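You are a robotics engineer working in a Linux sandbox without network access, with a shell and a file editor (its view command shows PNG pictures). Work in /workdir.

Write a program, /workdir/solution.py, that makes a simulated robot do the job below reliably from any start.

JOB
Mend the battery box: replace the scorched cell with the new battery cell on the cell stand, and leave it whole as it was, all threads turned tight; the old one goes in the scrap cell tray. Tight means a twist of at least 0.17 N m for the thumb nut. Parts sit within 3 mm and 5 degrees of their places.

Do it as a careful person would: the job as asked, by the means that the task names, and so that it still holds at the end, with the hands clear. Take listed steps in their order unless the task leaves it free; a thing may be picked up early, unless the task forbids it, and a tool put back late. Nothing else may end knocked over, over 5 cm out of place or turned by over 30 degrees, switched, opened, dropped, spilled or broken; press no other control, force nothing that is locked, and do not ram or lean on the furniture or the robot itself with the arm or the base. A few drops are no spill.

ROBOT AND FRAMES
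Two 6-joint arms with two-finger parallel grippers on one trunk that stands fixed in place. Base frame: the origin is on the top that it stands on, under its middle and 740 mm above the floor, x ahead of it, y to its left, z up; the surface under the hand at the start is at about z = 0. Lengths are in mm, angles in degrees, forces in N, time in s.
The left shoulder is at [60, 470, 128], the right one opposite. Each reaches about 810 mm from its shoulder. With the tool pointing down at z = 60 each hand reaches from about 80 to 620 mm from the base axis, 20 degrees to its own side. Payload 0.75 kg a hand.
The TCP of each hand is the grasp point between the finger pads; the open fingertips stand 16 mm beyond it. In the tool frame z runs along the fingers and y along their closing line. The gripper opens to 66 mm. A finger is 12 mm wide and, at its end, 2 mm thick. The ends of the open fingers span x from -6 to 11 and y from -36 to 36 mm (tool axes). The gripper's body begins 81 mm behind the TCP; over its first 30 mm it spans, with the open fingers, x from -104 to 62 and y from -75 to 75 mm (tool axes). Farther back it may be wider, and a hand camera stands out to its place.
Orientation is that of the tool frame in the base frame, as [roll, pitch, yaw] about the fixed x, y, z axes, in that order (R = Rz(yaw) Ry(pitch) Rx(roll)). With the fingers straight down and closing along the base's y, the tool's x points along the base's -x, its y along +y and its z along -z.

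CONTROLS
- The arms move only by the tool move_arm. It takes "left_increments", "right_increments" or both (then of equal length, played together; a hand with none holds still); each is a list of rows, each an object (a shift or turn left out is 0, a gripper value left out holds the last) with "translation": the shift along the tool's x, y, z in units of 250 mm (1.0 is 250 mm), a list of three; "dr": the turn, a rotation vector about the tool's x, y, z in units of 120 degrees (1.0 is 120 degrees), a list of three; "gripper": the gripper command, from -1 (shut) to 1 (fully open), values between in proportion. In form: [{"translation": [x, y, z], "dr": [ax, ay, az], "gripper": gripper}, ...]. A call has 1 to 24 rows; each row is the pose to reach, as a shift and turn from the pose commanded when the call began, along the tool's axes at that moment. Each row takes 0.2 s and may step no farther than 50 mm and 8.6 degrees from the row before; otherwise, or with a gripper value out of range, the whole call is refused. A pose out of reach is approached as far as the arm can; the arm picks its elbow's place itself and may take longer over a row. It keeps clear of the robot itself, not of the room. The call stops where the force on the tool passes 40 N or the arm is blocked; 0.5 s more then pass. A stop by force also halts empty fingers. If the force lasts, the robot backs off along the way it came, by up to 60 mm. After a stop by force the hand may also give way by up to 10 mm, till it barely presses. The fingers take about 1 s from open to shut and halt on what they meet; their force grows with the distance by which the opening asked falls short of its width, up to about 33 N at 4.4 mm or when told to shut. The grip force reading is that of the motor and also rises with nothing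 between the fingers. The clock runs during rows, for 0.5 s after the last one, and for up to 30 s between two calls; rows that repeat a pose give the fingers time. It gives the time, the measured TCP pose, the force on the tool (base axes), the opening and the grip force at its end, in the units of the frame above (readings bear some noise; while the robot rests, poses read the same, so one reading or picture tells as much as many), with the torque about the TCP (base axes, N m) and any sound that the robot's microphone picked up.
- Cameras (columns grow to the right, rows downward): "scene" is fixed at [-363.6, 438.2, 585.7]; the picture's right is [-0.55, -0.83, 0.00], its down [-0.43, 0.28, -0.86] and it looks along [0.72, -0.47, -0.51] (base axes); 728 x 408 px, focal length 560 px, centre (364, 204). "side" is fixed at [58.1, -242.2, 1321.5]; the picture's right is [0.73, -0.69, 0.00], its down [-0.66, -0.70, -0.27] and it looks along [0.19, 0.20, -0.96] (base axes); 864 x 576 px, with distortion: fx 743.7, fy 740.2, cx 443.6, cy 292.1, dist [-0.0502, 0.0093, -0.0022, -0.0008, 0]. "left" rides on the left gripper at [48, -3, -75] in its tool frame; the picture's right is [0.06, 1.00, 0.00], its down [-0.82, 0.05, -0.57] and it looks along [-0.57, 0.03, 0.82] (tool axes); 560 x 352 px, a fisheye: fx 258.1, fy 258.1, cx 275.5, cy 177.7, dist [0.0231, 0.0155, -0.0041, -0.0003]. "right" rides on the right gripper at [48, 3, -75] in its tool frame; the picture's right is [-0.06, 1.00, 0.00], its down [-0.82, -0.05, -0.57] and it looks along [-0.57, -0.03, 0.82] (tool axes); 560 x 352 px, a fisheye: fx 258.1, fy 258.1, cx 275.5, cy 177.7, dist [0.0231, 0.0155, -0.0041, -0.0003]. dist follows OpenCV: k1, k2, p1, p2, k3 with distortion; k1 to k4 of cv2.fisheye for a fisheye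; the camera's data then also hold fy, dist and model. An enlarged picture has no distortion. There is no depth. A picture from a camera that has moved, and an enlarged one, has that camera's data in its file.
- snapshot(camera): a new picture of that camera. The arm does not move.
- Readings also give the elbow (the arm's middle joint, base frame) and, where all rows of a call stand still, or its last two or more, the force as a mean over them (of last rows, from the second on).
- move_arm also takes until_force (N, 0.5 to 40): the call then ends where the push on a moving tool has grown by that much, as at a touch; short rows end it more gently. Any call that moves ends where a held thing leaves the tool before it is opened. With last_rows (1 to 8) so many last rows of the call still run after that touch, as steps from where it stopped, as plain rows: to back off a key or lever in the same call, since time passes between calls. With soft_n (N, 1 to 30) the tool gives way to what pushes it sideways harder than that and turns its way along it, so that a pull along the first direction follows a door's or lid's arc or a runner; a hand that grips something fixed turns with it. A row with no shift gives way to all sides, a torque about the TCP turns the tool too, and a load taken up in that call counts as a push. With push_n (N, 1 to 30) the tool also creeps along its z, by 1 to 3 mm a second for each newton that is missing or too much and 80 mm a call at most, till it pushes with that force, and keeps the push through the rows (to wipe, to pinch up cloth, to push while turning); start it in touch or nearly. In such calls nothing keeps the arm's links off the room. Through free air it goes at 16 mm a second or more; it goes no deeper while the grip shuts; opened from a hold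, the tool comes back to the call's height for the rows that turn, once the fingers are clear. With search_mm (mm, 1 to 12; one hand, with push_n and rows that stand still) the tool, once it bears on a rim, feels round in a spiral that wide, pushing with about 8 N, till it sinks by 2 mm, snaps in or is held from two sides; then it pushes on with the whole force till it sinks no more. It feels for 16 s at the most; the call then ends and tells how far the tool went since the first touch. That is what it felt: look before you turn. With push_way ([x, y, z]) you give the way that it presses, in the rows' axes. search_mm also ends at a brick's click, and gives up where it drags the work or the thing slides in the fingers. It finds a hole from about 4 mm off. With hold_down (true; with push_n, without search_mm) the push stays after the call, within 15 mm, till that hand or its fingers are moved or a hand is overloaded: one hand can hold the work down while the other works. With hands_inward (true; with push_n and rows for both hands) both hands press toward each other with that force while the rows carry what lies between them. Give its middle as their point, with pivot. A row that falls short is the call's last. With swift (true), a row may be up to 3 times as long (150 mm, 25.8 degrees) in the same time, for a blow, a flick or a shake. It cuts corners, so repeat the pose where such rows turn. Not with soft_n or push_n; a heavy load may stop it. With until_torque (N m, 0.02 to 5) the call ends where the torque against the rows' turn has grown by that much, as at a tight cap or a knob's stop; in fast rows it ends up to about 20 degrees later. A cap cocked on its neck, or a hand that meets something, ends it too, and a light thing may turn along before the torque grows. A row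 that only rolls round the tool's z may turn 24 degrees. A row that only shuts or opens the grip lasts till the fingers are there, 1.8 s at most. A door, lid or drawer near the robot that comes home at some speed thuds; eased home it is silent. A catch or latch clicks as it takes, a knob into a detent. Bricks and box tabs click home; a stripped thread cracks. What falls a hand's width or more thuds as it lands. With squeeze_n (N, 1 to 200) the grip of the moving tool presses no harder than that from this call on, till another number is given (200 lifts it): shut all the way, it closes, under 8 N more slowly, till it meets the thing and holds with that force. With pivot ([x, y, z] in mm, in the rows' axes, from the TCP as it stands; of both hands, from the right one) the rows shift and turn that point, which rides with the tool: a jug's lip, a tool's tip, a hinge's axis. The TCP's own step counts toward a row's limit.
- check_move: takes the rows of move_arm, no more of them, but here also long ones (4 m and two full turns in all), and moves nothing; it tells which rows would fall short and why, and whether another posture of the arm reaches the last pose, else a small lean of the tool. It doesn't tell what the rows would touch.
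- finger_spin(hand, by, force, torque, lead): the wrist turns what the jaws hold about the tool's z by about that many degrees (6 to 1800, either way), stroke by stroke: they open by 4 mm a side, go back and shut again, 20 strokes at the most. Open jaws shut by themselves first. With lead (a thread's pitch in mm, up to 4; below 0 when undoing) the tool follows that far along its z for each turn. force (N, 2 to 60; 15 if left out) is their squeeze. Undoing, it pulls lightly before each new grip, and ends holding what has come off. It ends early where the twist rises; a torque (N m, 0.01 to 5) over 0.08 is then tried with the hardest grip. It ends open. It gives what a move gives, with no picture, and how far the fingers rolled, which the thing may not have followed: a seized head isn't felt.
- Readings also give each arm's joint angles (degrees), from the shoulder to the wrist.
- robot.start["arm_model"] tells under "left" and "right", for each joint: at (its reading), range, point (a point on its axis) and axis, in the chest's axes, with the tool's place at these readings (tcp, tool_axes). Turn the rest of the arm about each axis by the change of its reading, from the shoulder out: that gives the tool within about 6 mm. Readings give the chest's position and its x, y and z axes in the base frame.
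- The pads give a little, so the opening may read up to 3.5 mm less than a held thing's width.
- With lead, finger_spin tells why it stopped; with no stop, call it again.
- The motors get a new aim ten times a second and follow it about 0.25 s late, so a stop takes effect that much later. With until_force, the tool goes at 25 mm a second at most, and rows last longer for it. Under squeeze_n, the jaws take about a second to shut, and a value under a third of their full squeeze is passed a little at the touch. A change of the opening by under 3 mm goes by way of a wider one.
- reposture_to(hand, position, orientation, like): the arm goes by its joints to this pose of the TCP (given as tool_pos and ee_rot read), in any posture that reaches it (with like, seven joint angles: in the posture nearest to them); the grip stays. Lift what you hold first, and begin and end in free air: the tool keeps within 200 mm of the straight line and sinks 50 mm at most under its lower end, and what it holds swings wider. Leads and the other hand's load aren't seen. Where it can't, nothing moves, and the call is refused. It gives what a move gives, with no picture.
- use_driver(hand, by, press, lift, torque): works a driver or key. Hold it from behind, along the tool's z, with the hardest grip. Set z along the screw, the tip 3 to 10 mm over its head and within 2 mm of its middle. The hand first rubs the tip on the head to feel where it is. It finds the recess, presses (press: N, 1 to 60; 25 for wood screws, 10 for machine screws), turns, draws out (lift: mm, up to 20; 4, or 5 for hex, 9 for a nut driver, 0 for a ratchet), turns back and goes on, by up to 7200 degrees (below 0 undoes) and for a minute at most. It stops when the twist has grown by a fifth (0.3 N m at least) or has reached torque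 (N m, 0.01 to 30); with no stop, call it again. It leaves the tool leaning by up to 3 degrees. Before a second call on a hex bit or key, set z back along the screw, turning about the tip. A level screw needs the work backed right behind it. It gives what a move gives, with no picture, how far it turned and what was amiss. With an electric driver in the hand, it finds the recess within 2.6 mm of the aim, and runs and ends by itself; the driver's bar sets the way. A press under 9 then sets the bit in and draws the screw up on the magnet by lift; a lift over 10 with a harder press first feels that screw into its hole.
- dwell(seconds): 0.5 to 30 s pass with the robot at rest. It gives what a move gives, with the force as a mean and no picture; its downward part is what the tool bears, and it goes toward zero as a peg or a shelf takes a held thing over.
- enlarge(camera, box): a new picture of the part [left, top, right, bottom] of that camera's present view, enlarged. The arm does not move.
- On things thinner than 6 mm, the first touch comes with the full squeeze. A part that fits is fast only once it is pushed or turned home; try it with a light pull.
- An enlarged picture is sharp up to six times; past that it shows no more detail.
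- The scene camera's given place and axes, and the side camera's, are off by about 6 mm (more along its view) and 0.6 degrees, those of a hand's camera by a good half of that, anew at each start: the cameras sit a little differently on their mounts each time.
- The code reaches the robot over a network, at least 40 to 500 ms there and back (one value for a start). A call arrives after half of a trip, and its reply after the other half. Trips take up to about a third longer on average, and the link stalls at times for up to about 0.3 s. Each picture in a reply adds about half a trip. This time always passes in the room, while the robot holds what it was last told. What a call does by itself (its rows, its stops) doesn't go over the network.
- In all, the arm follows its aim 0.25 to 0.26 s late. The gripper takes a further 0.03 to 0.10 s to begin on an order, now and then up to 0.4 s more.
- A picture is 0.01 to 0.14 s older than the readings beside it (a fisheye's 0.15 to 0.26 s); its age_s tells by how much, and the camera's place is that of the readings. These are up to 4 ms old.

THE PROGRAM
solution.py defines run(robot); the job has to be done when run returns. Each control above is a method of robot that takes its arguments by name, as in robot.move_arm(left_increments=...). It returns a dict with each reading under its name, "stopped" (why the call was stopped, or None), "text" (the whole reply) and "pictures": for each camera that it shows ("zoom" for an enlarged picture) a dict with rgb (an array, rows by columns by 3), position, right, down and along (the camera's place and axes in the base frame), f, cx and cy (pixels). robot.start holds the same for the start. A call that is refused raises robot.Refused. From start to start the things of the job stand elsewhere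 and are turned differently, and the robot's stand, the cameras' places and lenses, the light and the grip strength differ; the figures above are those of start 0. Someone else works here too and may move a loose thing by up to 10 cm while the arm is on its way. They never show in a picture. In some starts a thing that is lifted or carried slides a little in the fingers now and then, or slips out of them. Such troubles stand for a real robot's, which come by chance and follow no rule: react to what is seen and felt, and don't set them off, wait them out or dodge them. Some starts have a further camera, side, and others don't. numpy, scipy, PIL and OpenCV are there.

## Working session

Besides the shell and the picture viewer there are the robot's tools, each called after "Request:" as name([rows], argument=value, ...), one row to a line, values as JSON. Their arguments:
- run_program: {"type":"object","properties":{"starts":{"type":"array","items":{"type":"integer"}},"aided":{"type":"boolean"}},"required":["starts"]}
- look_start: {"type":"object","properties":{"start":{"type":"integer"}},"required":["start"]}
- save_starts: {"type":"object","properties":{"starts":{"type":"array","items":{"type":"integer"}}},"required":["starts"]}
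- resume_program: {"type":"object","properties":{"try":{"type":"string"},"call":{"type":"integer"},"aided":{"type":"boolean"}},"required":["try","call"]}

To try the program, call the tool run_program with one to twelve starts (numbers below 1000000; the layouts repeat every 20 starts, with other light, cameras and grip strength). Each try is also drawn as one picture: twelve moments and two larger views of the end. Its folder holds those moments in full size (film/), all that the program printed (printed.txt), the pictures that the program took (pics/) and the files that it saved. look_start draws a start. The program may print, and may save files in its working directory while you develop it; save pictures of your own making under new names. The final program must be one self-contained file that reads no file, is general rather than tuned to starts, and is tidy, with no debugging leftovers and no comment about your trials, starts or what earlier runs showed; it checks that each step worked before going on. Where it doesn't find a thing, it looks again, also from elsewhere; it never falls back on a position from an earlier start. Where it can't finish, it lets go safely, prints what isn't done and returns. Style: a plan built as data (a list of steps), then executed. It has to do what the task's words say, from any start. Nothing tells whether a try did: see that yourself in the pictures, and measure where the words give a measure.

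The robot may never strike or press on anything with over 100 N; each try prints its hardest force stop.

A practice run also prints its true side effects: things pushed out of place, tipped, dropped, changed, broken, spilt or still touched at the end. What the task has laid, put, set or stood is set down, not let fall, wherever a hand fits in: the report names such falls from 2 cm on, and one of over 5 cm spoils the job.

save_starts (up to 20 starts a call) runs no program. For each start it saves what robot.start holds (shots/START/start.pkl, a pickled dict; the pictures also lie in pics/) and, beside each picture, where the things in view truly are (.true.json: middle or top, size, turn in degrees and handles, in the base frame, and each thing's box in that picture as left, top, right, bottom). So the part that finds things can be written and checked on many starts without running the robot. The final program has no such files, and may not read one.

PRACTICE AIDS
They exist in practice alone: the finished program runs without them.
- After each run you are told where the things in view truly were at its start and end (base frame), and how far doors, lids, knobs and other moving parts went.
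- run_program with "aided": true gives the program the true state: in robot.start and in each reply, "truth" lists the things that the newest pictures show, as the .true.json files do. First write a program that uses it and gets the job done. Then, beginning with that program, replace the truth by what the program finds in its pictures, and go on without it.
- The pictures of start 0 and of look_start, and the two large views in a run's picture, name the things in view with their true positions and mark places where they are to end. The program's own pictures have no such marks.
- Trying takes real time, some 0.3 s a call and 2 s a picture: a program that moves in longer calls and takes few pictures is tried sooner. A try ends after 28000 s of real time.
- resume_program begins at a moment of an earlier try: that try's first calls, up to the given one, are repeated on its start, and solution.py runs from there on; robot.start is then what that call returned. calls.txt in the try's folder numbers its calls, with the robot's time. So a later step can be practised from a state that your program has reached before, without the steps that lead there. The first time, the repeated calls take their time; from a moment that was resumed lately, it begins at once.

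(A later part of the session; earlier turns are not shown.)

```bash
cd /workdir/dev && wc -l src/*.py && cat src/10_geometry.py src/20_shapes.py src/30_parts.py
```

```text
  107 src/10_geometry.py
  103 src/20_shapes.py
   99 src/30_parts.py
  245 src/40_vision.py
  249 src/50_arm.py
  102 src/55_relief.py
  219 src/60_bench.py
  319 src/70_skills.py
  213 src/80_plan.py
 1656 total
from functools import cached_property

import cv2
import numpy as np
from scipy.spatial.transform import Rotation

RAD = np.pi / 180


class Trouble(Exception):
    """A step did not work out."""


class Slip(Trouble):
    def __init__(self, thing):
        super().__init__(f"the {thing.name} has slipped out of the fingers")
        self.thing = thing


# ---------------------------------------------------------------- geometry (mm, degrees)

def pose(p=(0, 0, 0), R=np.eye(3)):
    T = np.eye(4)
    T[:3, :3], T[:3, 3] = R, p
    return T


def inv(T):
    return pose(-T[:3, :3].T @ T[:3, 3], T[:3, :3].T)


def apply(T, X):
    return np.asarray(X, float) @ T[:3, :3].T + T[:3, 3]


def rot(w):
    return cv2.Rodrigues(RAD * np.array(w, float))[0]


def rot_y(a):
    c, s = np.cos(a * RAD), np.sin(a * RAD)
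    return np.array([[c, 0, s], [0, 1, 0], [-s, 0, c]])


def rot_z(a):
    c, s = np.cos(a * RAD), np.sin(a * RAD)
    return np.array([[c, -s, 0], [s, c, 0], [0, 0, 1]])


def twist(x):
    return pose(x[:3], rot(x[3:]))


def untwist(T):
    return np.r_[T[:3, 3], Rotation.from_matrix(T[:3, :3]).as_rotvec(degrees=True)]


def adjoint(T):
    """Carries a small twist from the frame T into the frame that T is given in."""
    A = np.zeros((6, 6))
    A[:3, :3] = A[3:, 3:] = T[:3, :3]
    A[:3, 3:] = RAD * np.cross(T[:3, 3], T[:3, :3].T).T
    return A


def between(A, B, t):
    turn = untwist(inv(A) @ B)[3:]
    return pose(A[:3, 3] + t * (B[:3, 3] - A[:3, 3]), A[:3, :3] @ rot(t * turn))


def raised(T, dz):
    return pose((0, 0, dz)) @ T


def at_height(T, z):
    return raised(T, z - T[2, 3])


def flat(x, y, yaw, z=0.0):
    return pose((x, y, z), rot_z(yaw))


def yaw_of(T):
    return np.arctan2(T[1, 0], T[0, 0]) / RAD


def tilt_of(T):
    return np.arccos(np.clip(T[2, 2], -1, 1)) / RAD


def wrap(a, period=360):
    return (a + period / 2) % period - period / 2


def pointing_down(p, heading, lean=0.0):
    """Tool pose whose camera faces the heading; the fingers lean that way by lean."""
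    return pose(p, rot_z(heading) @ rot_y(180 - lean))


def heading_of(T):
    return np.arctan2(-T[0, 1], T[1, 1]) / RAD


def norm(x):
    return np.linalg.norm(x, axis=-1)


# ---------------------------------------------------------------- shapes
# Each shape gives points and tangents along its edges, and the span over which rays run inside it.

def segment(a, b, step):
    a, b = np.array(a, float), np.array(b, float)
    n = max(int(norm(b - a) / step), 1)
    return a + np.outer((np.arange(n) + 0.5) / n, b - a), np.tile((b - a) / norm(b - a), (n, 1))


class Line:
    solid = False

    def __init__(self, a, b):
        self.a, self.b = a, b

    def edges(self, eye, step):
        return [segment(self.a, self.b, step / 2)]


class Block:
    """An upright box; a rectangular mark if it has no height."""

    def __init__(self, half_x, half_y, z0, z1=None, x=0.0, y=0.0):
        self.solid = z1 is not None
        self.lo = np.array([x - half_x, y - half_y, z0])
        self.hi = np.array([x + half_x, y + half_y, z1 if self.solid else z0])

    def edges(self, eye, step):
        (x0, y0, z0), (x1, y1, z1) = self.lo, self.hi
        c = [(x0, y0), (x1, y0), (x1, y1), (x0, y1)]
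        out = [segment((*c[i], z), (*c[i - 1], z), step) for z in (z1, z0)[:1 + self.solid] for i in range(4)]
        return out + [segment((*p, z0), (*p, z1), step) for p in c if z1 - z0 > 3]

    def span(self, eye, D, shrink):
        a, b = (self.lo + shrink - eye) / D, (self.hi - shrink - eye) / D
        return np.minimum(a, b).max(1), np.maximum(a, b).min(1)


class Screen(Block):
    """A box that hides things but whose own edges are too faint to go by."""

    def edges(self, eye, step):
        return []


class Round:
    """An upright cylinder; a circular mark if it has no height."""

    def __init__(self, r, z0, z1=None, x=0.0, y=0.0):
        self.solid = z1 is not None
        self.r, self.z0, self.z1, self.c = r, z0, z1 if self.solid else z0, np.array([x, y])

    def edges(self, eye, step):
        a = np.linspace(0, 2 * np.pi, max(16, int(10 * self.r / step)), endpoint=False)
        ring = self.c + self.r * np.c_[np.cos(a), np.sin(a)]
        out = [(np.c_[ring, 0 * a + z], np.c_[-np.sin(a), np.cos(a), 0 * a])
               for z in (self.z1, self.z0)[:1 + self.solid]]
        e = eye[:2] - self.c
        if self.z1 - self.z0 > 3 and norm(e) > self.r:
            for side in (-1, 1):
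                b = np.arctan2(e[1], e[0]) + side * np.arccos(self.r / norm(e))
                p = self.c + self.r * np.array([np.cos(b), np.sin(b)])
                out.append(segment((*p, self.z0), (*p, self.z1), step))
        return out

    def span(self, eye, D, shrink):
        e = eye[:2] - self.c
        A, B = (D[:, :2] ** 2).sum(1), D[:, :2] @ e
        root = np.sqrt(np.maximum(B * B - A * (e @ e - (self.r - shrink) ** 2), 0))
        a, b = (self.z0 + shrink - eye[2]) / D[:, 2], (self.z1 - shrink - eye[2]) / D[:, 2]
        return np.maximum((-B - root) / A, np.minimum(a, b)), np.minimum((root - B) / A, np.maximum(a, b))


class Turned:
    """A shape in the pose T."""

    def __init__(self, shape, T):
        self.shape, self.solid, self.T = shape, shape.solid, T

    def edges(self, eye, step):
        return [(apply(self.T, P), D @ self.T[:3, :3].T) for P, D in self.shape.edges(apply(inv(self.T), eye), step)]

    def span(self, eye, D, shrink):
        return self.shape.span(apply(inv(self.T), eye), D @ self.T[:3, :3], shrink)


def outline(shapes, eye, step):
    parts = [edge for shape in shapes for edge in shape.edges(eye, step)]
    return np.vstack([p for p, _ in parts]), np.vstack([d for _, d in parts])


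def hidden(shapes, eye, P, shrink=0.08):
    """Which of the points lie behind one of the shapes as seen from the eye."""
    D = P - eye
    D = np.where(abs(D) < 1e-9, 1e-9, D)
    out = np.zeros(len(P), bool)
    for shape in shapes:
        if shape.solid:
            t0, t1 = shape.span(eye, D, shrink)
            out |= (t0 < t1) & (t0 < 1) & (t1 > 0)
    return out


# ---------------------------------------------------------------- the parts
# A part's frame lies under its middle, with y along it. Heights in the box count from the table.

ROD_Y, ROD_TOP, POCKET_TOP, HOOD_TOP, TRAY_FLOOR = 66.0, 111.0, 24.0, 101.0, 3.0
POCKETS = [pose((0, 23.0 * i, 12.0)) for i in range(-2, 3)]
THREAD_TURNS, THREAD_PITCH = 6.0, 1.0


class Kind:
    """How a part looks and is gripped: across x, with the fingertips within slack of the height grip."""

    def __init__(self, shapes, size, colour, spots, width=0.0, grip=0.0, slack=2.2):
        self.shapes, self.colour, self.width, self.grip, self.slack = shapes, colour, width, grip, slack
        self.half, self.height = np.array(size[:2]) / 2, size[2]
        self.round, self.gape = size[0] == size[1], width + 20
        self.spots = np.array(spots, float)      # points that show its colour from any side
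        self.lean, self.upright, self.frame, self.lies = 0.0, self, np.eye(4), [self]

    def may_tip(self, angle, marks=(), colour=None, spots=None, lean=0.0, **grip):
        """Adds the way in which it lies when tipped about x. It is gripped so with the hand leaning."""
        corners = apply(pose(R=rot((angle, 0, 0))), self.bulk())
        frame = pose((0, -corners[:, 1].mean(), -corners[:, 2].min()), rot((angle, 0, 0)))
        tipped = Kind([Turned(shape, frame) for shape in [*self.shapes, *marks]], np.ptp(corners, axis=0).round(1),
                      colour or self.colour, apply(frame, self.spots if spots is None else spots), self.width, **grip)
        tipped.lean, tipped.upright, tipped.frame, tipped.lies = lean, self, frame, self.lies
        self.lies.append(tipped)

    def rests(self):
        """How it may rest: flat or, if it is a long plate, with an end or a side on something."""
        tilts = [(0, 0)] + [(9, 0), (20, 0), (0, 20)] * int(self.half[1] > 5 * self.height and self is self.upright)
        return [pose((0, 0, self.half[::-1] @ np.sin(RAD * np.array(t))), rot((*t, 0))) for t in tilts]

    def ring(self, margin):
        """Points on the table round its foot."""
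        shape = Round(self.half[0] + margin, 0) if self.round else Block(*self.half + margin, 0)
        return outline([shape], np.zeros(3), 16)[0]

    def bulk(self, margin=0.0, step=12):
        """Points all over its bottom and its top."""
        xs, ys = (np.linspace(-h, h, 2 + int(2 * h / step)) for h in self.half + margin)
        return lattice(xs, ys, (0, self.height))


def lattice(*axes):
    return np.stack(np.meshgrid(*axes, indexing="ij"), -1).reshape(-1, len(axes)).astype(float)


def rod_holes(r, z):
    return [Round(r, z, y=y) for y in (-ROD_Y, ROD_Y)]


def knob(y=0.0, z=0.0):
    return [Round(11.93, z + 4.2, z + 15.2, y=y), Round(7, z, z + 4.2, y=y), Round(3.3, z + 15.2, y=y)]


NEST = Kind([Block(37.6, 104.4, 0, 8), Screen(26.5, 84.5, 8, 17.5), Block(22.2, 80.2, 17.5)], (75, 209, 18), None, [])
CARRIER = Kind([Block(20, 78, 8, POCKET_TOP)] + [Round(3, POCKET_TOP, ROD_TOP - 0.8, y=y) for y in (-ROD_Y, ROD_Y)],
               (40, 156, ROD_TOP), None, [])
BOX = Kind(NEST.shapes + [Block(20, 78, 8, POCKET_TOP), Block(20, 78, POCKET_TOP, HOOD_TOP)]
           + knob(-ROD_Y, HOOD_TOP) + knob(ROD_Y, HOOD_TOP), (75, 209, 117), "grey",
           np.r_[lattice((-30, 30), (-96, -48, 0, 48, 96), [5]), lattice((-13, 13), (-70, -35, 0, 35, 70), (50, 95))])
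HOOD = Kind([Block(19.95, 78.1, 0, 77)] + rod_holes(3.95, 77), (40, 156, 77), "grey",
            lattice((-15, 15), (-72, -36, 0, 36, 72), (5, 72)), width=40, grip=60, slack=4)
BOARD = Kind([Block(11.87, 73.05, 0, 1.6), Block(11.13, 18.1, 1.6, 9.8)] + rod_holes(4, 1.6)
             + [Block(6.15, 4.13, 1.8, y=y) for y in (-52.15, 52.15)]
             + [Block(3.1, 4.03, 2.6, x=x, y=y) for x, y in lattice((-4.5, 4.5), (-29.2, 29.2))],
             (24, 146, 10), "not green",
             np.r_[lattice((-7, 7), (-14, 14), [5]), lattice((-4, 4), (-52, -29, 29, 52), [2])], width=22, grip=4.3, slack=1.8)
BAR = Kind([Block(11.9, 73.1, 0.3, 7.7), Block(4.06, 56.1, 8)] + rod_holes(3.93, 7.7), (24, 146, 8), "orange",
           lattice((-8, 8), np.linspace(-68, 68, 7), [8]), width=24, grip=3.4, slack=1.3)
SPACER = Kind([Block(14.1, 73.2, 0, 12)] + rod_holes(3.75, 12) + [Round(4.3, 12, y=p[1, 3]) for p in POCKETS],
              (28, 146, 12), "grey", lattice((-9, 9), np.linspace(-68, 68, 7), [9]), width=28, grip=3.5)
NUT = Kind(knob(), (24, 24, 15.2), "grey", lattice((-5, 5), (-5, 5), (7, 13)), width=24, grip=3.5)
CELL_BODY = [Round(9.1, 1.1, 64.2), Round(3.77, 65)]
NEW_CELL = Kind(CELL_BODY + [Round(8.08, 64.95), Round(9.1, 57.3)], (18, 18, 65), "purple",
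                lattice((-3, 3), (-3, 3), (4, 14, 24)), width=18, grip=45, slack=3)
OLD_CELL = Kind(CELL_BODY, (18, 18, 65), "not green", lattice((-3, 3), (-3, 3), (6, 32, 58)), width=18, grip=45, slack=3)
TRAY = Kind([Line(a, b) for s in (-1, 1) for rim in (0, 6.3) for a, b in (
    lattice([s * (59 - rim)], (-62, 62), [30]), lattice((-42, 42), [s * (79 - rim)], [30]))],
    (118, 158, 30), "red", lattice((-48, -16, 16, 48), (-68, -34, 0, 34, 68), [28]))

NUT.may_tip(90, colour="not green", lean=-35, grip=6)
NUT.may_tip(180, [Round(3.3, 0)], "not green", lean=-35, grip=3.5, slack=1.5)
NEW_CELL.may_tip(90, spots=lattice((-3, 3), [3], (2, 4, 6, 20, 36, 52)), lean=-25, grip=4, slack=1.8)
OLD_CELL.may_tip(90, grip=3, slack=1.8)
BAR.may_tip(180, [Round(2.5, 0.3, y=p[1, 3]) for p in POCKETS])
SPACER.may_tip(180, rod_holes(3.75, 0) + [Round(9.8, 0, y=p[1, 3]) for p in POCKETS])

# Each thing with its seat on the carrier; a nut's is where its thread takes.
INVENTORY = [
    ("box", BOX, None), ("nest", NEST, None), ("carrier", CARRIER, pose()), ("tray", TRAY, None),
    ("new cell", NEW_CELL, None), ("scorched cell", OLD_CELL, None),
    ("spacer", SPACER, pose((0, 0, 68))), ("bar", BAR, pose((0, 0, 80))), ("board", BOARD, pose((0, 0, 88))),
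    ("hood", HOOD, pose((0, 0, POCKET_TOP))),
    ("left nut", NUT, pose((0, ROD_Y, HOOD_TOP + THREAD_TURNS * THREAD_PITCH))),
    ("right nut", NUT, pose((0, -ROD_Y, HOOD_TOP + THREAD_TURNS * THREAD_PITCH))),
] + [(f"cell {i}", OLD_CELL, pocket) for i, pocket in enumerate(POCKETS)]
```

```bash
cd /workdir/dev && cat src/40_vision.py src/50_arm.py
```

```text
# ---------------------------------------------------------------- pictures

class View:
    """A picture with its lens, its colour gradients and its colour classes."""

    def __init__(self, picture):
        u, _, v = np.linalg.svd(np.array([picture["right"], picture["down"], picture["along"]], float).T)
        self.T = pose(picture["position"], u @ v)
        self.f, self.centre = picture["f"], np.array([picture["cx"], picture["cy"]]) - 0.5
        self.focal = np.array([self.f, picture.get("fy") or self.f])
        self.dist = list(picture.get("dist", ()))
        self.rgb = np.ascontiguousarray(picture["rgb"])
        self.h, self.w = self.rgb.shape[:2]
        self.free = np.ones((self.h, self.w), np.uint8)

    @cached_property
    def gradients(self):
        tone = cv2.GaussianBlur(20 * np.sqrt(self.rgb.astype(np.float32) + 10), (0, 0), 1.0)
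        return cv2.Sobel(tone, -1, 1, 0, scale=1 / 8), cv2.Sobel(tone, -1, 0, 1, scale=1 / 8)

    @cached_property
    def colours(self):
        r, g, b = np.log(cv2.GaussianBlur(self.rgb.astype(np.float32), (0, 0), 0.8) + 8).transpose(2, 0, 1)
        gr, gb = g - r, g - b
        green = (gr + 0.5 * gb > 0.27) & (gr > 0.15) & (gb > -0.05)
        return {"green": green, "bare": cv2.erode(np.uint8(green), np.ones((5, 5))) > 0,
                "not green": ~green, "grey": ~green & (gr > -0.25) & (abs(gb) < 0.3),
                "blue": (gr > 0.1) & (gb < -0.2), "purple": (gr < -0.1) & (gb < -0.22),
                "red": (gr < -0.1) & (abs(gb) < -0.7 * gr), "orange": (gr < 0.03) & (gb > 0.2)}

    def probe(self, colour, X):
        """Which of these points of the camera's frame are in view, and which of them show the colour."""
        uv = self.pixels(X)
        seen = self.shows(uv) & (X[..., 2] > 5)
        u, v = (np.round(uv[..., i]).astype(int) * seen for i in (0, 1))
        return seen, seen & self.colours[colour][v, u]

    def pixels(self, X):
        p = np.clip(X[..., :2] / np.maximum(X[..., 2:], 1.0), -20, 20)
        if self.dist:
            r = norm(p)[..., None] + 1e-9
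            if len(self.dist) == 4:
                p = p / r * np.arctan(r) * np.polyval([*self.dist[::-1], 1], np.arctan(r) ** 2)
            else:
                p = p * np.polyval([self.dist[1], self.dist[0], 1], np.minimum(r, 1) ** 2)
        return self.focal * p + self.centre

    def shows(self, uv):
        u, v = np.round(uv[..., 0]).astype(int), np.round(uv[..., 1]).astype(int)
        inside = (u > 3) & (v > 3) & (u < self.w - 4) & (v < self.h - 4)
        return inside & (self.free[np.clip(v, 0, self.h - 1), np.clip(u, 0, self.w - 1)] > 0)

    def cover(self, X):
        """Leaves out what lies behind the hull of these points."""
        hull = cv2.convexHull(np.clip(self.pixels(X), -2e4, 2e4).astype(np.int32))
        cv2.fillConvexPoly(self.free, hull, 0)
        cv2.polylines(self.free, [hull], True, 0, 8)

    @staticmethod
    def sample(image, uv):
        uv = uv.astype(np.float32)
        return cv2.remap(image, uv[..., 0], uv[..., 1], cv2.INTER_LINEAR)

    def contrast(self, uv, n):
        """Strength of an edge across the normals n."""
        gx, gy = (self.sample(g, uv) for g in self.gradients)
        nx, ny = n[..., :1].astype(np.float32), n[..., 1:].astype(np.float32)
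        return np.maximum(norm(gx * nx + gy * ny) - norm(gy * nx - gx * ny), 0)

    def nearest_edges(self, uv, n, reach):
        """Distance along each normal to the likeliest edge, and a weight for it."""
        offsets = 0.5 * np.arange(-int(2 * reach) - 2, int(2 * reach) + 3)
        r = self.contrast(uv[:, None] + offsets[None, :, None] * n[:, None], n[:, None])
        mid = r[:, 1:-1]
        peaks = (mid >= r[:, :-2]) & (mid > r[:, 2:])
        merit = peaks * mid / (mid + 5) * np.exp(-0.5 * (1.3 * offsets[1:-1] / reach) ** 2)
        k, i = np.arange(len(r)), merit.argmax(1) + 1
        a, b, c = r[k, i - 1], r[k, i], r[k, i + 1]
        distance = offsets[i] + 0.25 * np.clip((a - c) / np.minimum(a - 2 * b + c, -1e-6), -1, 1)
        return distance, np.where((merit.max(1) > 0) & (b > 1.5), b / (b + 4), 0)


def search(kind, view, centre, radius, rest=np.eye(4), count=4, step=4.0):
    """The likeliest poses of a part that rests on the green table, by its colour, each with a score up to 1."""
    spots, ring = apply(rest, kind.spots).round(), kind.ring(9)
    n, pad = int(radius / step), int(norm(ring).max() / step) + 2
    line = step * np.arange(-n - pad, n + pad + 1)

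    def plan_view(colour, z):
        points = lattice(centre[0] + line, centre[1] + line, [z]).reshape(len(line), len(line), 3)
        return np.array(view.probe(colour, apply(inv(view.T), points)), np.float32)

    def share(layers, points, yaw, least_seen):
        cells = pad + np.round(points @ rot_z(yaw).T / step).astype(int)
        seen, match = sum(layers[p[2]][:, i:i + 2 * n + 1, j:j + 2 * n + 1] for p, (i, j, _) in zip(points, cells))
        return match / np.maximum(seen, least_seen * len(points))

    body = {z: plan_view(kind.colour, z) for z in set(spots[:, 2])}
    ground = {0: plan_view("green", 0)}
    ground[0][1] += plan_view("blue", 0)[1] * (kind is NEW_CELL)
    yaws = [0] if kind.round else np.arange(-90, 90 if kind is kind.upright and not rest[2, 3] else 270, 7.5)
    scores = np.array([share(body, spots, yaw, 0.8) * share(ground, ring, yaw, 0.6) for yaw in yaws])
    found = []
    for _ in range(count):
        k, i, j = np.unravel_index(scores.argmax(), scores.shape)
        found.append((scores[k, i, j], flat(centre[0] + line[pad + i], centre[1] + line[pad + j], yaws[k]) @ rest))
        scores[np.arange(k - 3, k + 4) % len(yaws), max(i - 4, 0):i + 5, max(j - 4, 0):j + 5] = 0
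    return found


class Fit:
    """Lays the edges of some shapes onto a picture, starting from an uncertain pose in the camera's frame.

    shift is the twist from that pose to the one found, info what the edges alone know of it,
    and support the share of the visible edge points that lie on an edge of the picture."""

    def __init__(self, view, shapes, start, cov, screens=(), step=None, rises=()):
        self.view, self.shapes, self.start, self.screens = view, shapes, start, screens
        self.step = step or max(1.0, 4 * start[2, 3] / view.f)
        self.cov = cov + 1e-6 * np.eye(6)
        self.prior = np.linalg.inv(self.cov)
        self.shift, self.info, self.support, self.count = np.zeros(6), np.zeros((6, 6)), 0.0, 0
        P, D = self.visible(start)
        guesses = self.guesses(P, D) + [np.array([0, 0, z, 0, 0, 0]) for z in rises] if len(P) >= 12 else []
        results = [r for r in map(self.refine, guesses) if r]
        if results:
            self.ray = P.mean(0) - inv(start)[:3, 3]
            _, self.shift, self.info, self.support, self.count = max(results, key=lambda r: r[0])
        self.T = start @ twist(self.shift)

    def unscreened(self, X):
        keep = np.ones(len(X), bool)
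        for shapes, S in self.screens:
            keep &= ~hidden(shapes, inv(S)[:3, 3], apply(inv(S), X))
        return keep

    def likeness(self, kind):
        """How much of what was found has the colour of this kind of part."""
        X = apply(self.T, kind.spots)
        seen, match = self.view.probe(kind.colour, X[self.unscreened(X)])
        return (match.sum() + 0.5) / (seen.sum() + 1)

    def visible(self, T):
        eye = inv(T)[:3, 3]
        P, D = outline(self.shapes, eye, self.step)
        X = apply(T, P)
        keep = (X[:, 2] > 10) & self.view.shows(self.view.pixels(X))
        P, D = P[keep], D[keep]
        keep = ~hidden(self.shapes, eye, P) & self.unscreened(apply(self.start, P))
        return P[keep], D[keep]

    def project(self, T, P, D):
        """Pixels, edge normals, and how a twist of the shapes moves the pixels."""
        X = apply(T, P)
        lens = np.zeros((len(P), 2, 3))
        lens[:, 0, 0] = lens[:, 1, 1] = 1
        lens[:, :, 2] = -X[:, :2] / X[:, 2:]
        lens = (lens * (self.view.f / X[:, 2])[:, None, None]) @ T[:3, :3]
        t = np.einsum("nij,nj->ni", lens, D)
        n = np.c_[-t[:, 1], t[:, 0]] / (norm(t)[:, None] + 1e-9)
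        J = np.concatenate([lens, RAD * np.cross(P[:, None], lens)], 2)
        return self.view.pixels(X), n, J, np.minimum(norm(t) * self.step / 3, 1)

    def guesses(self, P, D):
        """The best few twists on a grid over the three ways in which the outline is least sure."""
        pick = slice(None, None, max(1, len(P) // 130))
        uv, n, J, share = self.project(self.start, P[pick], D[pick])
        root = np.linalg.cholesky(self.cov)
        _, spread, ways = np.linalg.svd(np.einsum("ni,nij->nj", n, J) @ root / np.sqrt(len(uv)), full_matrices=False)
        counts = np.minimum(np.round(3.2 * spread[:3] / 1.6), [22, 16, 5]).astype(int)
        axes = [np.arange(-c, c + 1) * 3.2 / max(c, 1) for c in counts]
        grid = np.stack(np.meshgrid(*axes), -1).reshape(-1, 3)
        grid = grid[norm(grid) < 3.6]
        twists = grid @ ways[:3] @ root.T
        r = self.view.contrast(uv + np.einsum("nij,kj->kni", J, twists, optimize=True), n[None])
        score = (r / (r + 5)) @ share / share.sum() * (1 - 0.012 * norm(grid) ** 2)
        found = [np.zeros(6)]
        while len(found) < 4 and score.max() > 0:
            best = score.argmax()
            if grid[best].any():
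                found.append(twists[best])
            score[norm((grid - grid[best]) * spread[:3]) < 3.5] = 0
        return found

    def refine(self, x):
        for i, reach in enumerate((6, 5, 4, 4, 3, 3, 2, 2, 1.5)):
            T = self.start @ twist(x)
            if i % 3 == 0:
                P, D = self.visible(T)
                if len(P) < 12:
                    return None
            uv, n, J, share = self.project(T, P, D)
            J = np.einsum("ni,nij->nj", n, J)
            distance, strength = self.view.nearest_edges(uv, n, reach)
            dx = np.zeros(6)
            for _ in range(4):
                weight = share * strength / (1 + ((distance - J @ dx) / (0.3 * reach)) ** 2) / (0.7 * reach) ** 2
                info = J.T @ (J * weight[:, None])
                dx = np.linalg.solve(info + self.prior, J.T @ (weight * distance) - self.prior @ x)
            x = untwist(twist(x) @ twist(dx))
        on_edge = share * (abs(distance - J @ dx) < 1.2) / share.sum()
        merit = on_edge @ strength - 0.003 * x @ self.prior @ x
        return merit, x, info, on_edge @ (strength > 0), len(P)


# ---------------------------------------------------------------- what is known, and how surely

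class Belief:
    """One Gaussian over the errors of both arms and the poses of all things."""

    def __init__(self):
        self.cov, self.owners = np.zeros((0, 0)), []

    def add(self, owner, sigma):
        owner.slot = slice(len(self.cov), len(self.cov) + len(sigma))
        self.cov = np.pad(self.cov, (0, len(sigma)))
        self.owners.append(owner)
        self.reset(owner, np.diag(np.square(sigma)))

    def reset(self, owner, cov):
        self.cov[owner.slot] = 0
        self.cov[:, owner.slot] = 0
        self.cov[owner.slot, owner.slot] = cov

    def loosen(self, owner, cov):
        self.cov[owner.slot, owner.slot] += cov

    def fade(self, index, keep, sigma):
        self.cov[index] *= keep[:, None]
        self.cov[:, index] *= keep
        self.cov[index, index] += (1 - keep ** 2) * sigma ** 2

    def absorb(self, H, fit, size_doubt=0.0):
        """Takes in a fit whose twist depends on the unknowns by H; its distance is as doubtful as its size."""
        floor = np.diag(np.square([0.1, 0.1, 0.15, 0.08, 0.08, 0.06]))
        floor[:3, :3] += size_doubt ** 2 * np.outer(fit.ray, fit.ray)
        soften = np.linalg.inv(np.eye(6) + fit.info @ (fit.cov + floor))
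        PH = self.cov @ H.T
        dx = PH @ soften @ (fit.info + fit.prior) @ fit.shift
        self.cov = self.cov - PH @ soften @ fit.info @ PH.T
        self.cov = (self.cov + self.cov.T) / 2
        for owner in self.owners:
            owner.nudge(dx[owner.slot])


# ---------------------------------------------------------------- the arms

SHOULDER, UPPER_ARM, FOREARM, HAND = np.array([60.0, 470.0, 128.0]), 306.0, 300.0, 200.0
ELBOW_CRANK = 11.31
DEAD_BAND = np.array([0.27, 0.65, 0.38, 0.12, 0.12, 0.40])     # what friction holds each joint back by
TIP_X, TIP_Z = 3.5, 16.0                                       # middle of the fingertips in the tool frame
# An arm's unknown errors: joint zeros, sag, joint gains, the stand, the camera's mount, local play.
ARM_SIGMA = np.r_[1.2, 2, 2, 3, 3, 3, [0.8] * 3, [0.8] * 6, 10, 10, 2, 0.3, 0.3, 1.2,
                  [3] * 3, [0.35] * 3, 0.07, 0.09, 0.09, 0.12, 0.12, 0.12]
ZEROS, SAG, GAINS, STAND, MOUNT, PLAY = (slice(a, b) for a, b in ((0, 6), (6, 9), (9, 15), (15, 21), (21, 27), (27, 33)))


def finger_edges(opening):
    w = opening / 2 - 0.1
    return [Line(np.multiply(a, (1, s, 1)), np.multiply(b, (1, s, 1))) for s in (-1, 1) for a, b in (
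        ((8.5, w, 16), (-1.45, w, 16)),
        ((-1.45, w, 16), (-14.5, w + 3.67, -20)),
        ((8.5, w + 1.9, 16), (12.4, w + 11.04, -4)))]


def finger_hulls(opening):
    w = opening / 2
    hull = np.array([(8.5, w, 16), (-1.5, w, 16), (8.5, w + 1.9, 16), (-14.5, w + 3.4, -20), (-30, w + 3.4, -62),
                     (17, w + 22, -27), (17, w + 45, -30), (0, w + 45, -62), (15, w + 3.4, -66)])
    return [hull, hull * (1, -1, 1)]


def hand_bulk(opening):
    """Points all over the underside of the hand, in the tool frame: fingers, camera, rail and bracket."""
    fingers = np.vstack(finger_hulls(opening))
    return np.vstack([fingers, (fingers + np.roll(fingers, 3, 0)) / 2, lattice((35, 65), (-20, 20), [-62]),
                      lattice(np.linspace(-38, 38, 4), np.linspace(-75, 75, 7), [-81]),
                      lattice(np.linspace(-118, -58, 4), (-25, 0, 25), [-81])])


class Arm:
    """One arm: where its tool truly is, and moves that allow for the friction of its joints."""

    def __init__(self, robot, name, belief, readings):
        self.robot, self.name, self.belief, self.readings = robot, name, belief, readings
        self.side = 1 if name == "right" else -1
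        self.shoulder = SHOULDER * (1, -self.side, 1)
        self.errors = np.zeros(len(ARM_SIGMA))
        belief.add(self, ARM_SIGMA)
        self.q = self.joints()
        self.lens = robot.start["pictures"][name]
        self.mount = inv(self.nominal(self.q)) @ View(self.lens).T
        self.stations = [self.from_polar(210, self.side * bearing, 0, 312) for bearing in (110, 75, 40, 5)]
        self.home, self.held = self.stations[-1], None
        self.forget_command()

    # -- kinematics

    def chain(self, q):
        """The tool's pose by the motors alone, with the joints' axes and places."""
        s = self.side
        turret = rot_z(s * q[0])
        elbow = self.shoulder + UPPER_ARM * (turret @ rot_y(q[1] + ELBOW_CRANK))[:, 2]
        forearm = turret @ rot_y(q[1] + q[2]) @ rot_z(s * q[3])
        wrist = elbow + FOREARM * forearm[:, 2]
        hand = forearm @ rot_y(q[4]) @ rot_z(s * q[5])
        axes = [s * turret[:, 2], turret[:, 1], turret[:, 1], s * forearm[:, 2], forearm[:, 1], s * hand[:, 2]]
        places = [self.shoulder, self.shoulder, elbow, wrist, wrist, wrist]
        return pose(wrist + HAND * hand[:, 2], hand), np.array(axes), np.array(places)

    def nominal(self, q):
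        return self.chain(q)[0]

    def jacobian(self, q):
        T, axes, places = self.chain(q)
        return np.vstack([RAD * np.cross(axes, T[:3, 3] - places).T, axes.T])

    def true(self, q, errors=None):
        e = self.errors if errors is None else errors
        upper, fore, hand = np.sin(RAD * np.array([q[1] + ELBOW_CRANK, q[1] + q[2], q[1] + q[2] + q[4]]))
        dq = e[ZEROS] + e[PLAY] + e[GAINS] * (q - (55, 5, 90, 0, 85, -30)) / 100
        dq[[1, 2, 4]] += e[SAG] * (upper + 0.6 * fore + 0.15 * hand, fore + 0.25 * hand, hand)
        return twist(e[STAND]) @ self.nominal(q + dq)

    def polar(self, T):
        """Distance and bearing of a tool pose from the shoulder, and its heading beyond that bearing."""
        out = T[:2, 3] - self.shoulder[:2]
        bearing = np.arctan2(out[1], out[0]) / RAD
        return norm(out), bearing, wrap(heading_of(T) - bearing)

    def from_polar(self, distance, bearing, swivel, z):
        return pointing_down((*self.shoulder[:2] + distance * rot_z(bearing)[:2, 0], z), bearing + swivel)

    def solve(self, T, q=None):
        """Joint readings at which the tool truly has the pose T; None if it is out of reach."""
        if q is None:
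            _, bearing, swivel = self.polar(T @ pose((0, 0, -HAND)))
            q = [self.side * bearing, 5, 90, 0, 80, -self.side * swivel]
        q = np.array(q, float)
        for _ in range(25):
            now = self.true(q)
            miss = np.r_[T[:3, 3] - now[:3, 3], untwist(T @ inv(now))[3:]]
            if abs(miss).max() < 0.01:
                return q if 17 < q[2] < 165 and -90 < q[1] < 68 and q[4] < 123 and abs(q[5]) < 170 else None
            J = self.jacobian(q)
            dq = np.linalg.solve(J.T @ J + 1e-4 * np.eye(6), J.T @ miss)
            q += dq * min(1, 20 / abs(dq).max())
        return None

    def joints(self):
        """The joint readings, sharpened with the finer reading of the tool's place."""
        q = np.delete(self.readings[self.name + "_joint angles"], 2).astype(float)
        J = self.jacobian(q)[:3]
        miss = self.readings[self.name + "_tool_pos"] - self.nominal(q)[:3, 3]
        return q + J.T @ np.linalg.solve(J @ J.T + 14 * np.eye(3), miss)

    @property
    def tool(self):
        return self.true(self.q)

    @property
    def opening(self):
        return self.readings[self.name + "_grip_width"]

    @property
    def push(self):
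        return self.readings[self.name + "_wrist_force"][2]

    @property
    def torque(self):
        """The wrist's torque in the sense that tightens a nut, with the joint's friction in it."""
        return self.readings[self.name + "_moment"][2]

    def eye(self, errors=None):
        """The camera's pose in the tool frame."""
        return self.mount @ twist((self.errors if errors is None else errors)[MOUNT])

    def nudge(self, dx):
        self.errors += dx

    # -- motion

    def forget_command(self):
        self.command, self.doubt = self.q.copy(), np.ones(6)

    def call(self, control, **arguments):
        reply = getattr(self.robot, control)(**arguments)
        self.readings.update(reply)
        q = self.joints()
        keep = np.full(6, 0.96 * np.exp(-abs(q - self.q).max() / 15))
        self.errors[PLAY] *= keep
        self.belief.fade(np.arange(self.slot.start, self.slot.stop)[PLAY], keep, ARM_SIGMA[PLAY])
        self.q = q
        return reply

    def send(self, steps, openings, **options):
        """One call of rows, each a twist from the commanded pose; openings maps rows to jaw openings."""
        rows = [{"translation": list(np.round(s[:3] / 250, 6)), "dr": list(np.round(s[3:] / 120, 6))} for s in steps]
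        for i, opening in openings.items():
            if opening is not None:
                rows[i]["gripper"] = float(np.clip(opening / 33 - 1, -1, 1))
        stopped = self.call("move_arm", **{self.name + "_increments": rows}, **options)["stopped"]
        if stopped:
            self.forget_command()
        if self.held and self.opening < self.held.kind.width - 6:
            raise Slip(self.held)
        return stopped or ""

    def play(self, commands, opening=None):
        """Sends joint commands, one a row."""
        for first in range(0, len(commands), 24):
            batch, here = commands[first:first + 24], inv(self.nominal(self.command))
            self.command = batch[-1].copy()
            stopped = self.send([untwist(here @ self.nominal(c)) for c in batch], {0: opening})
            if stopped:
                raise Trouble(stopped)

    def move(self, *waypoints, pace=35.0, **options):
        """Takes the tool along straight lines through true poses, pace mm a row."""
        path, T = [self.q], self.tool
        for goal in waypoints:
            gap = untwist(inv(T) @ goal)
            n = int(np.ceil(max(norm(gap[:3]) / pace, norm(gap[3:]) / 6.5, 1e-6)))
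            for i in range(1, n + 1):
                path.append(self.solve(between(T, goal, i / n), path[-1]))
                if path[-1] is None:
                    raise Trouble(f"the {self.name} hand does not reach {np.round(goal[:3, 3])}")
            T = goal
        self.follow(path, **options)

    def follow(self, path, opening=None, touching=False):
        """Leads each joint by its dead band and, in free air, learns from where it comes to rest."""
        last = path[-1] - path[-2]
        if abs(last).max() > 1.5:
            path = path[:-1] + [path[-1] - share * last for share in (0.3, 0.08, 0)]
        moved = abs(path[-1] - path[0]) > 0.06
        commands = [b + DEAD_BAND * np.sign(b - a) * (moved | (abs(b - a) > 0.06)) for a, b in zip(path, path[1:])]
        self.doubt = np.minimum(self.doubt + 0.004 + 2e-4 * norm(path[-1] - path[0]) ** 2, 1)
        self.play(commands, opening)
        if not touching:
            gain = moved * self.doubt / (self.doubt + 0.02)
            self.command += gain * np.clip(self.q - path[-1], -1.0, 1.0)
            self.doubt *= 1 - gain

    def grip(self, opening):
        self.play([self.command] * 2, opening)

    def sink(self, depth):
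        self.play([self.command + np.linalg.solve(self.jacobian(self.q), (0, 0, -depth, 0, 0, 0))])

    def relax(self):
        self.play([self.q] * 2)

    def roll(self, angle, pace=23.5, lead=0.0, jaws=(None, None), **options):
        """Turns the hand about its fingers, following a thread's lead; jaws are the openings before and after."""
        n = int(abs(angle) / pace) + 1
        shares = np.r_[[0] * (jaws[0] is not None), np.arange(1, n + 1) / n, 1, 1]
        screw = np.array([0, 0, lead * angle / 360, 0, 0, angle])
        self.command += np.linalg.solve(self.jacobian(self.q), np.r_[screw[2] * self.nominal(self.q)[:3, 2], 0, 0, 0])
        self.command[5] += self.side * angle
        stopped = self.send(np.outer(shares, screw), {0: jaws[0], -1: jaws[1]}, **options)
        if stopped and "torque" not in stopped and "left the tool" not in stopped:
            raise Trouble(stopped)
        return "torque" in stopped

    # -- the hand's camera

    def snapshot(self):
        self.call("dwell", seconds=0.5)
        return self.aligned(self.robot.snapshot(camera=self.name)["pictures"][self.name])

    def aligned(self, picture):
        """The picture as a view from where the camera truly is, without the fingers."""
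        view = View(picture)
        view.T = self.tool @ self.eye()
        for hull in finger_hulls(self.opening):
            view.cover(apply(inv(self.eye()), hull))
        return view

    def picture(self, points, margin=1.2):
        """An enlarged picture that holds these points of the tool frame, as far as the camera sees them."""
        X = apply(inv(self.eye()), points)
        slopes = np.clip(X[:, :2] / np.maximum(X[:, 2:], 1.0), (-1.3, -0.9), (1.3, 0.9))
        middle, half = (slopes.max(0) + slopes.min(0)) / 2, np.maximum(margin * np.ptp(slopes, axis=0) / 2, 0.2)
        corners = middle + half * np.array([[-1, -1], [-1, 1], [1, -1], [1, 1]])
        angle = np.arctan(norm(corners))
        angle *= np.polyval([*self.lens["dist"][::-1], 1], angle ** 2)
        u, v = ((self.lens["cx"], self.lens["cy"]) + self.lens["f"] * corners * (angle / norm(corners))[:, None]).T
        h, w = self.lens["rgb"].shape[:2]
        box = np.clip([u[:2].max(), v[::2].max(), u[2:].min(), v[1::2].min()], [0, 0, 40, 40], [w - 40, h - 40, w, h])
        self.call("dwell", seconds=0.5)
        return self.aligned(self.robot.enlarge(camera=self.name, box=[int(round(b)) for b in box])["pictures"]["zoom"])
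```

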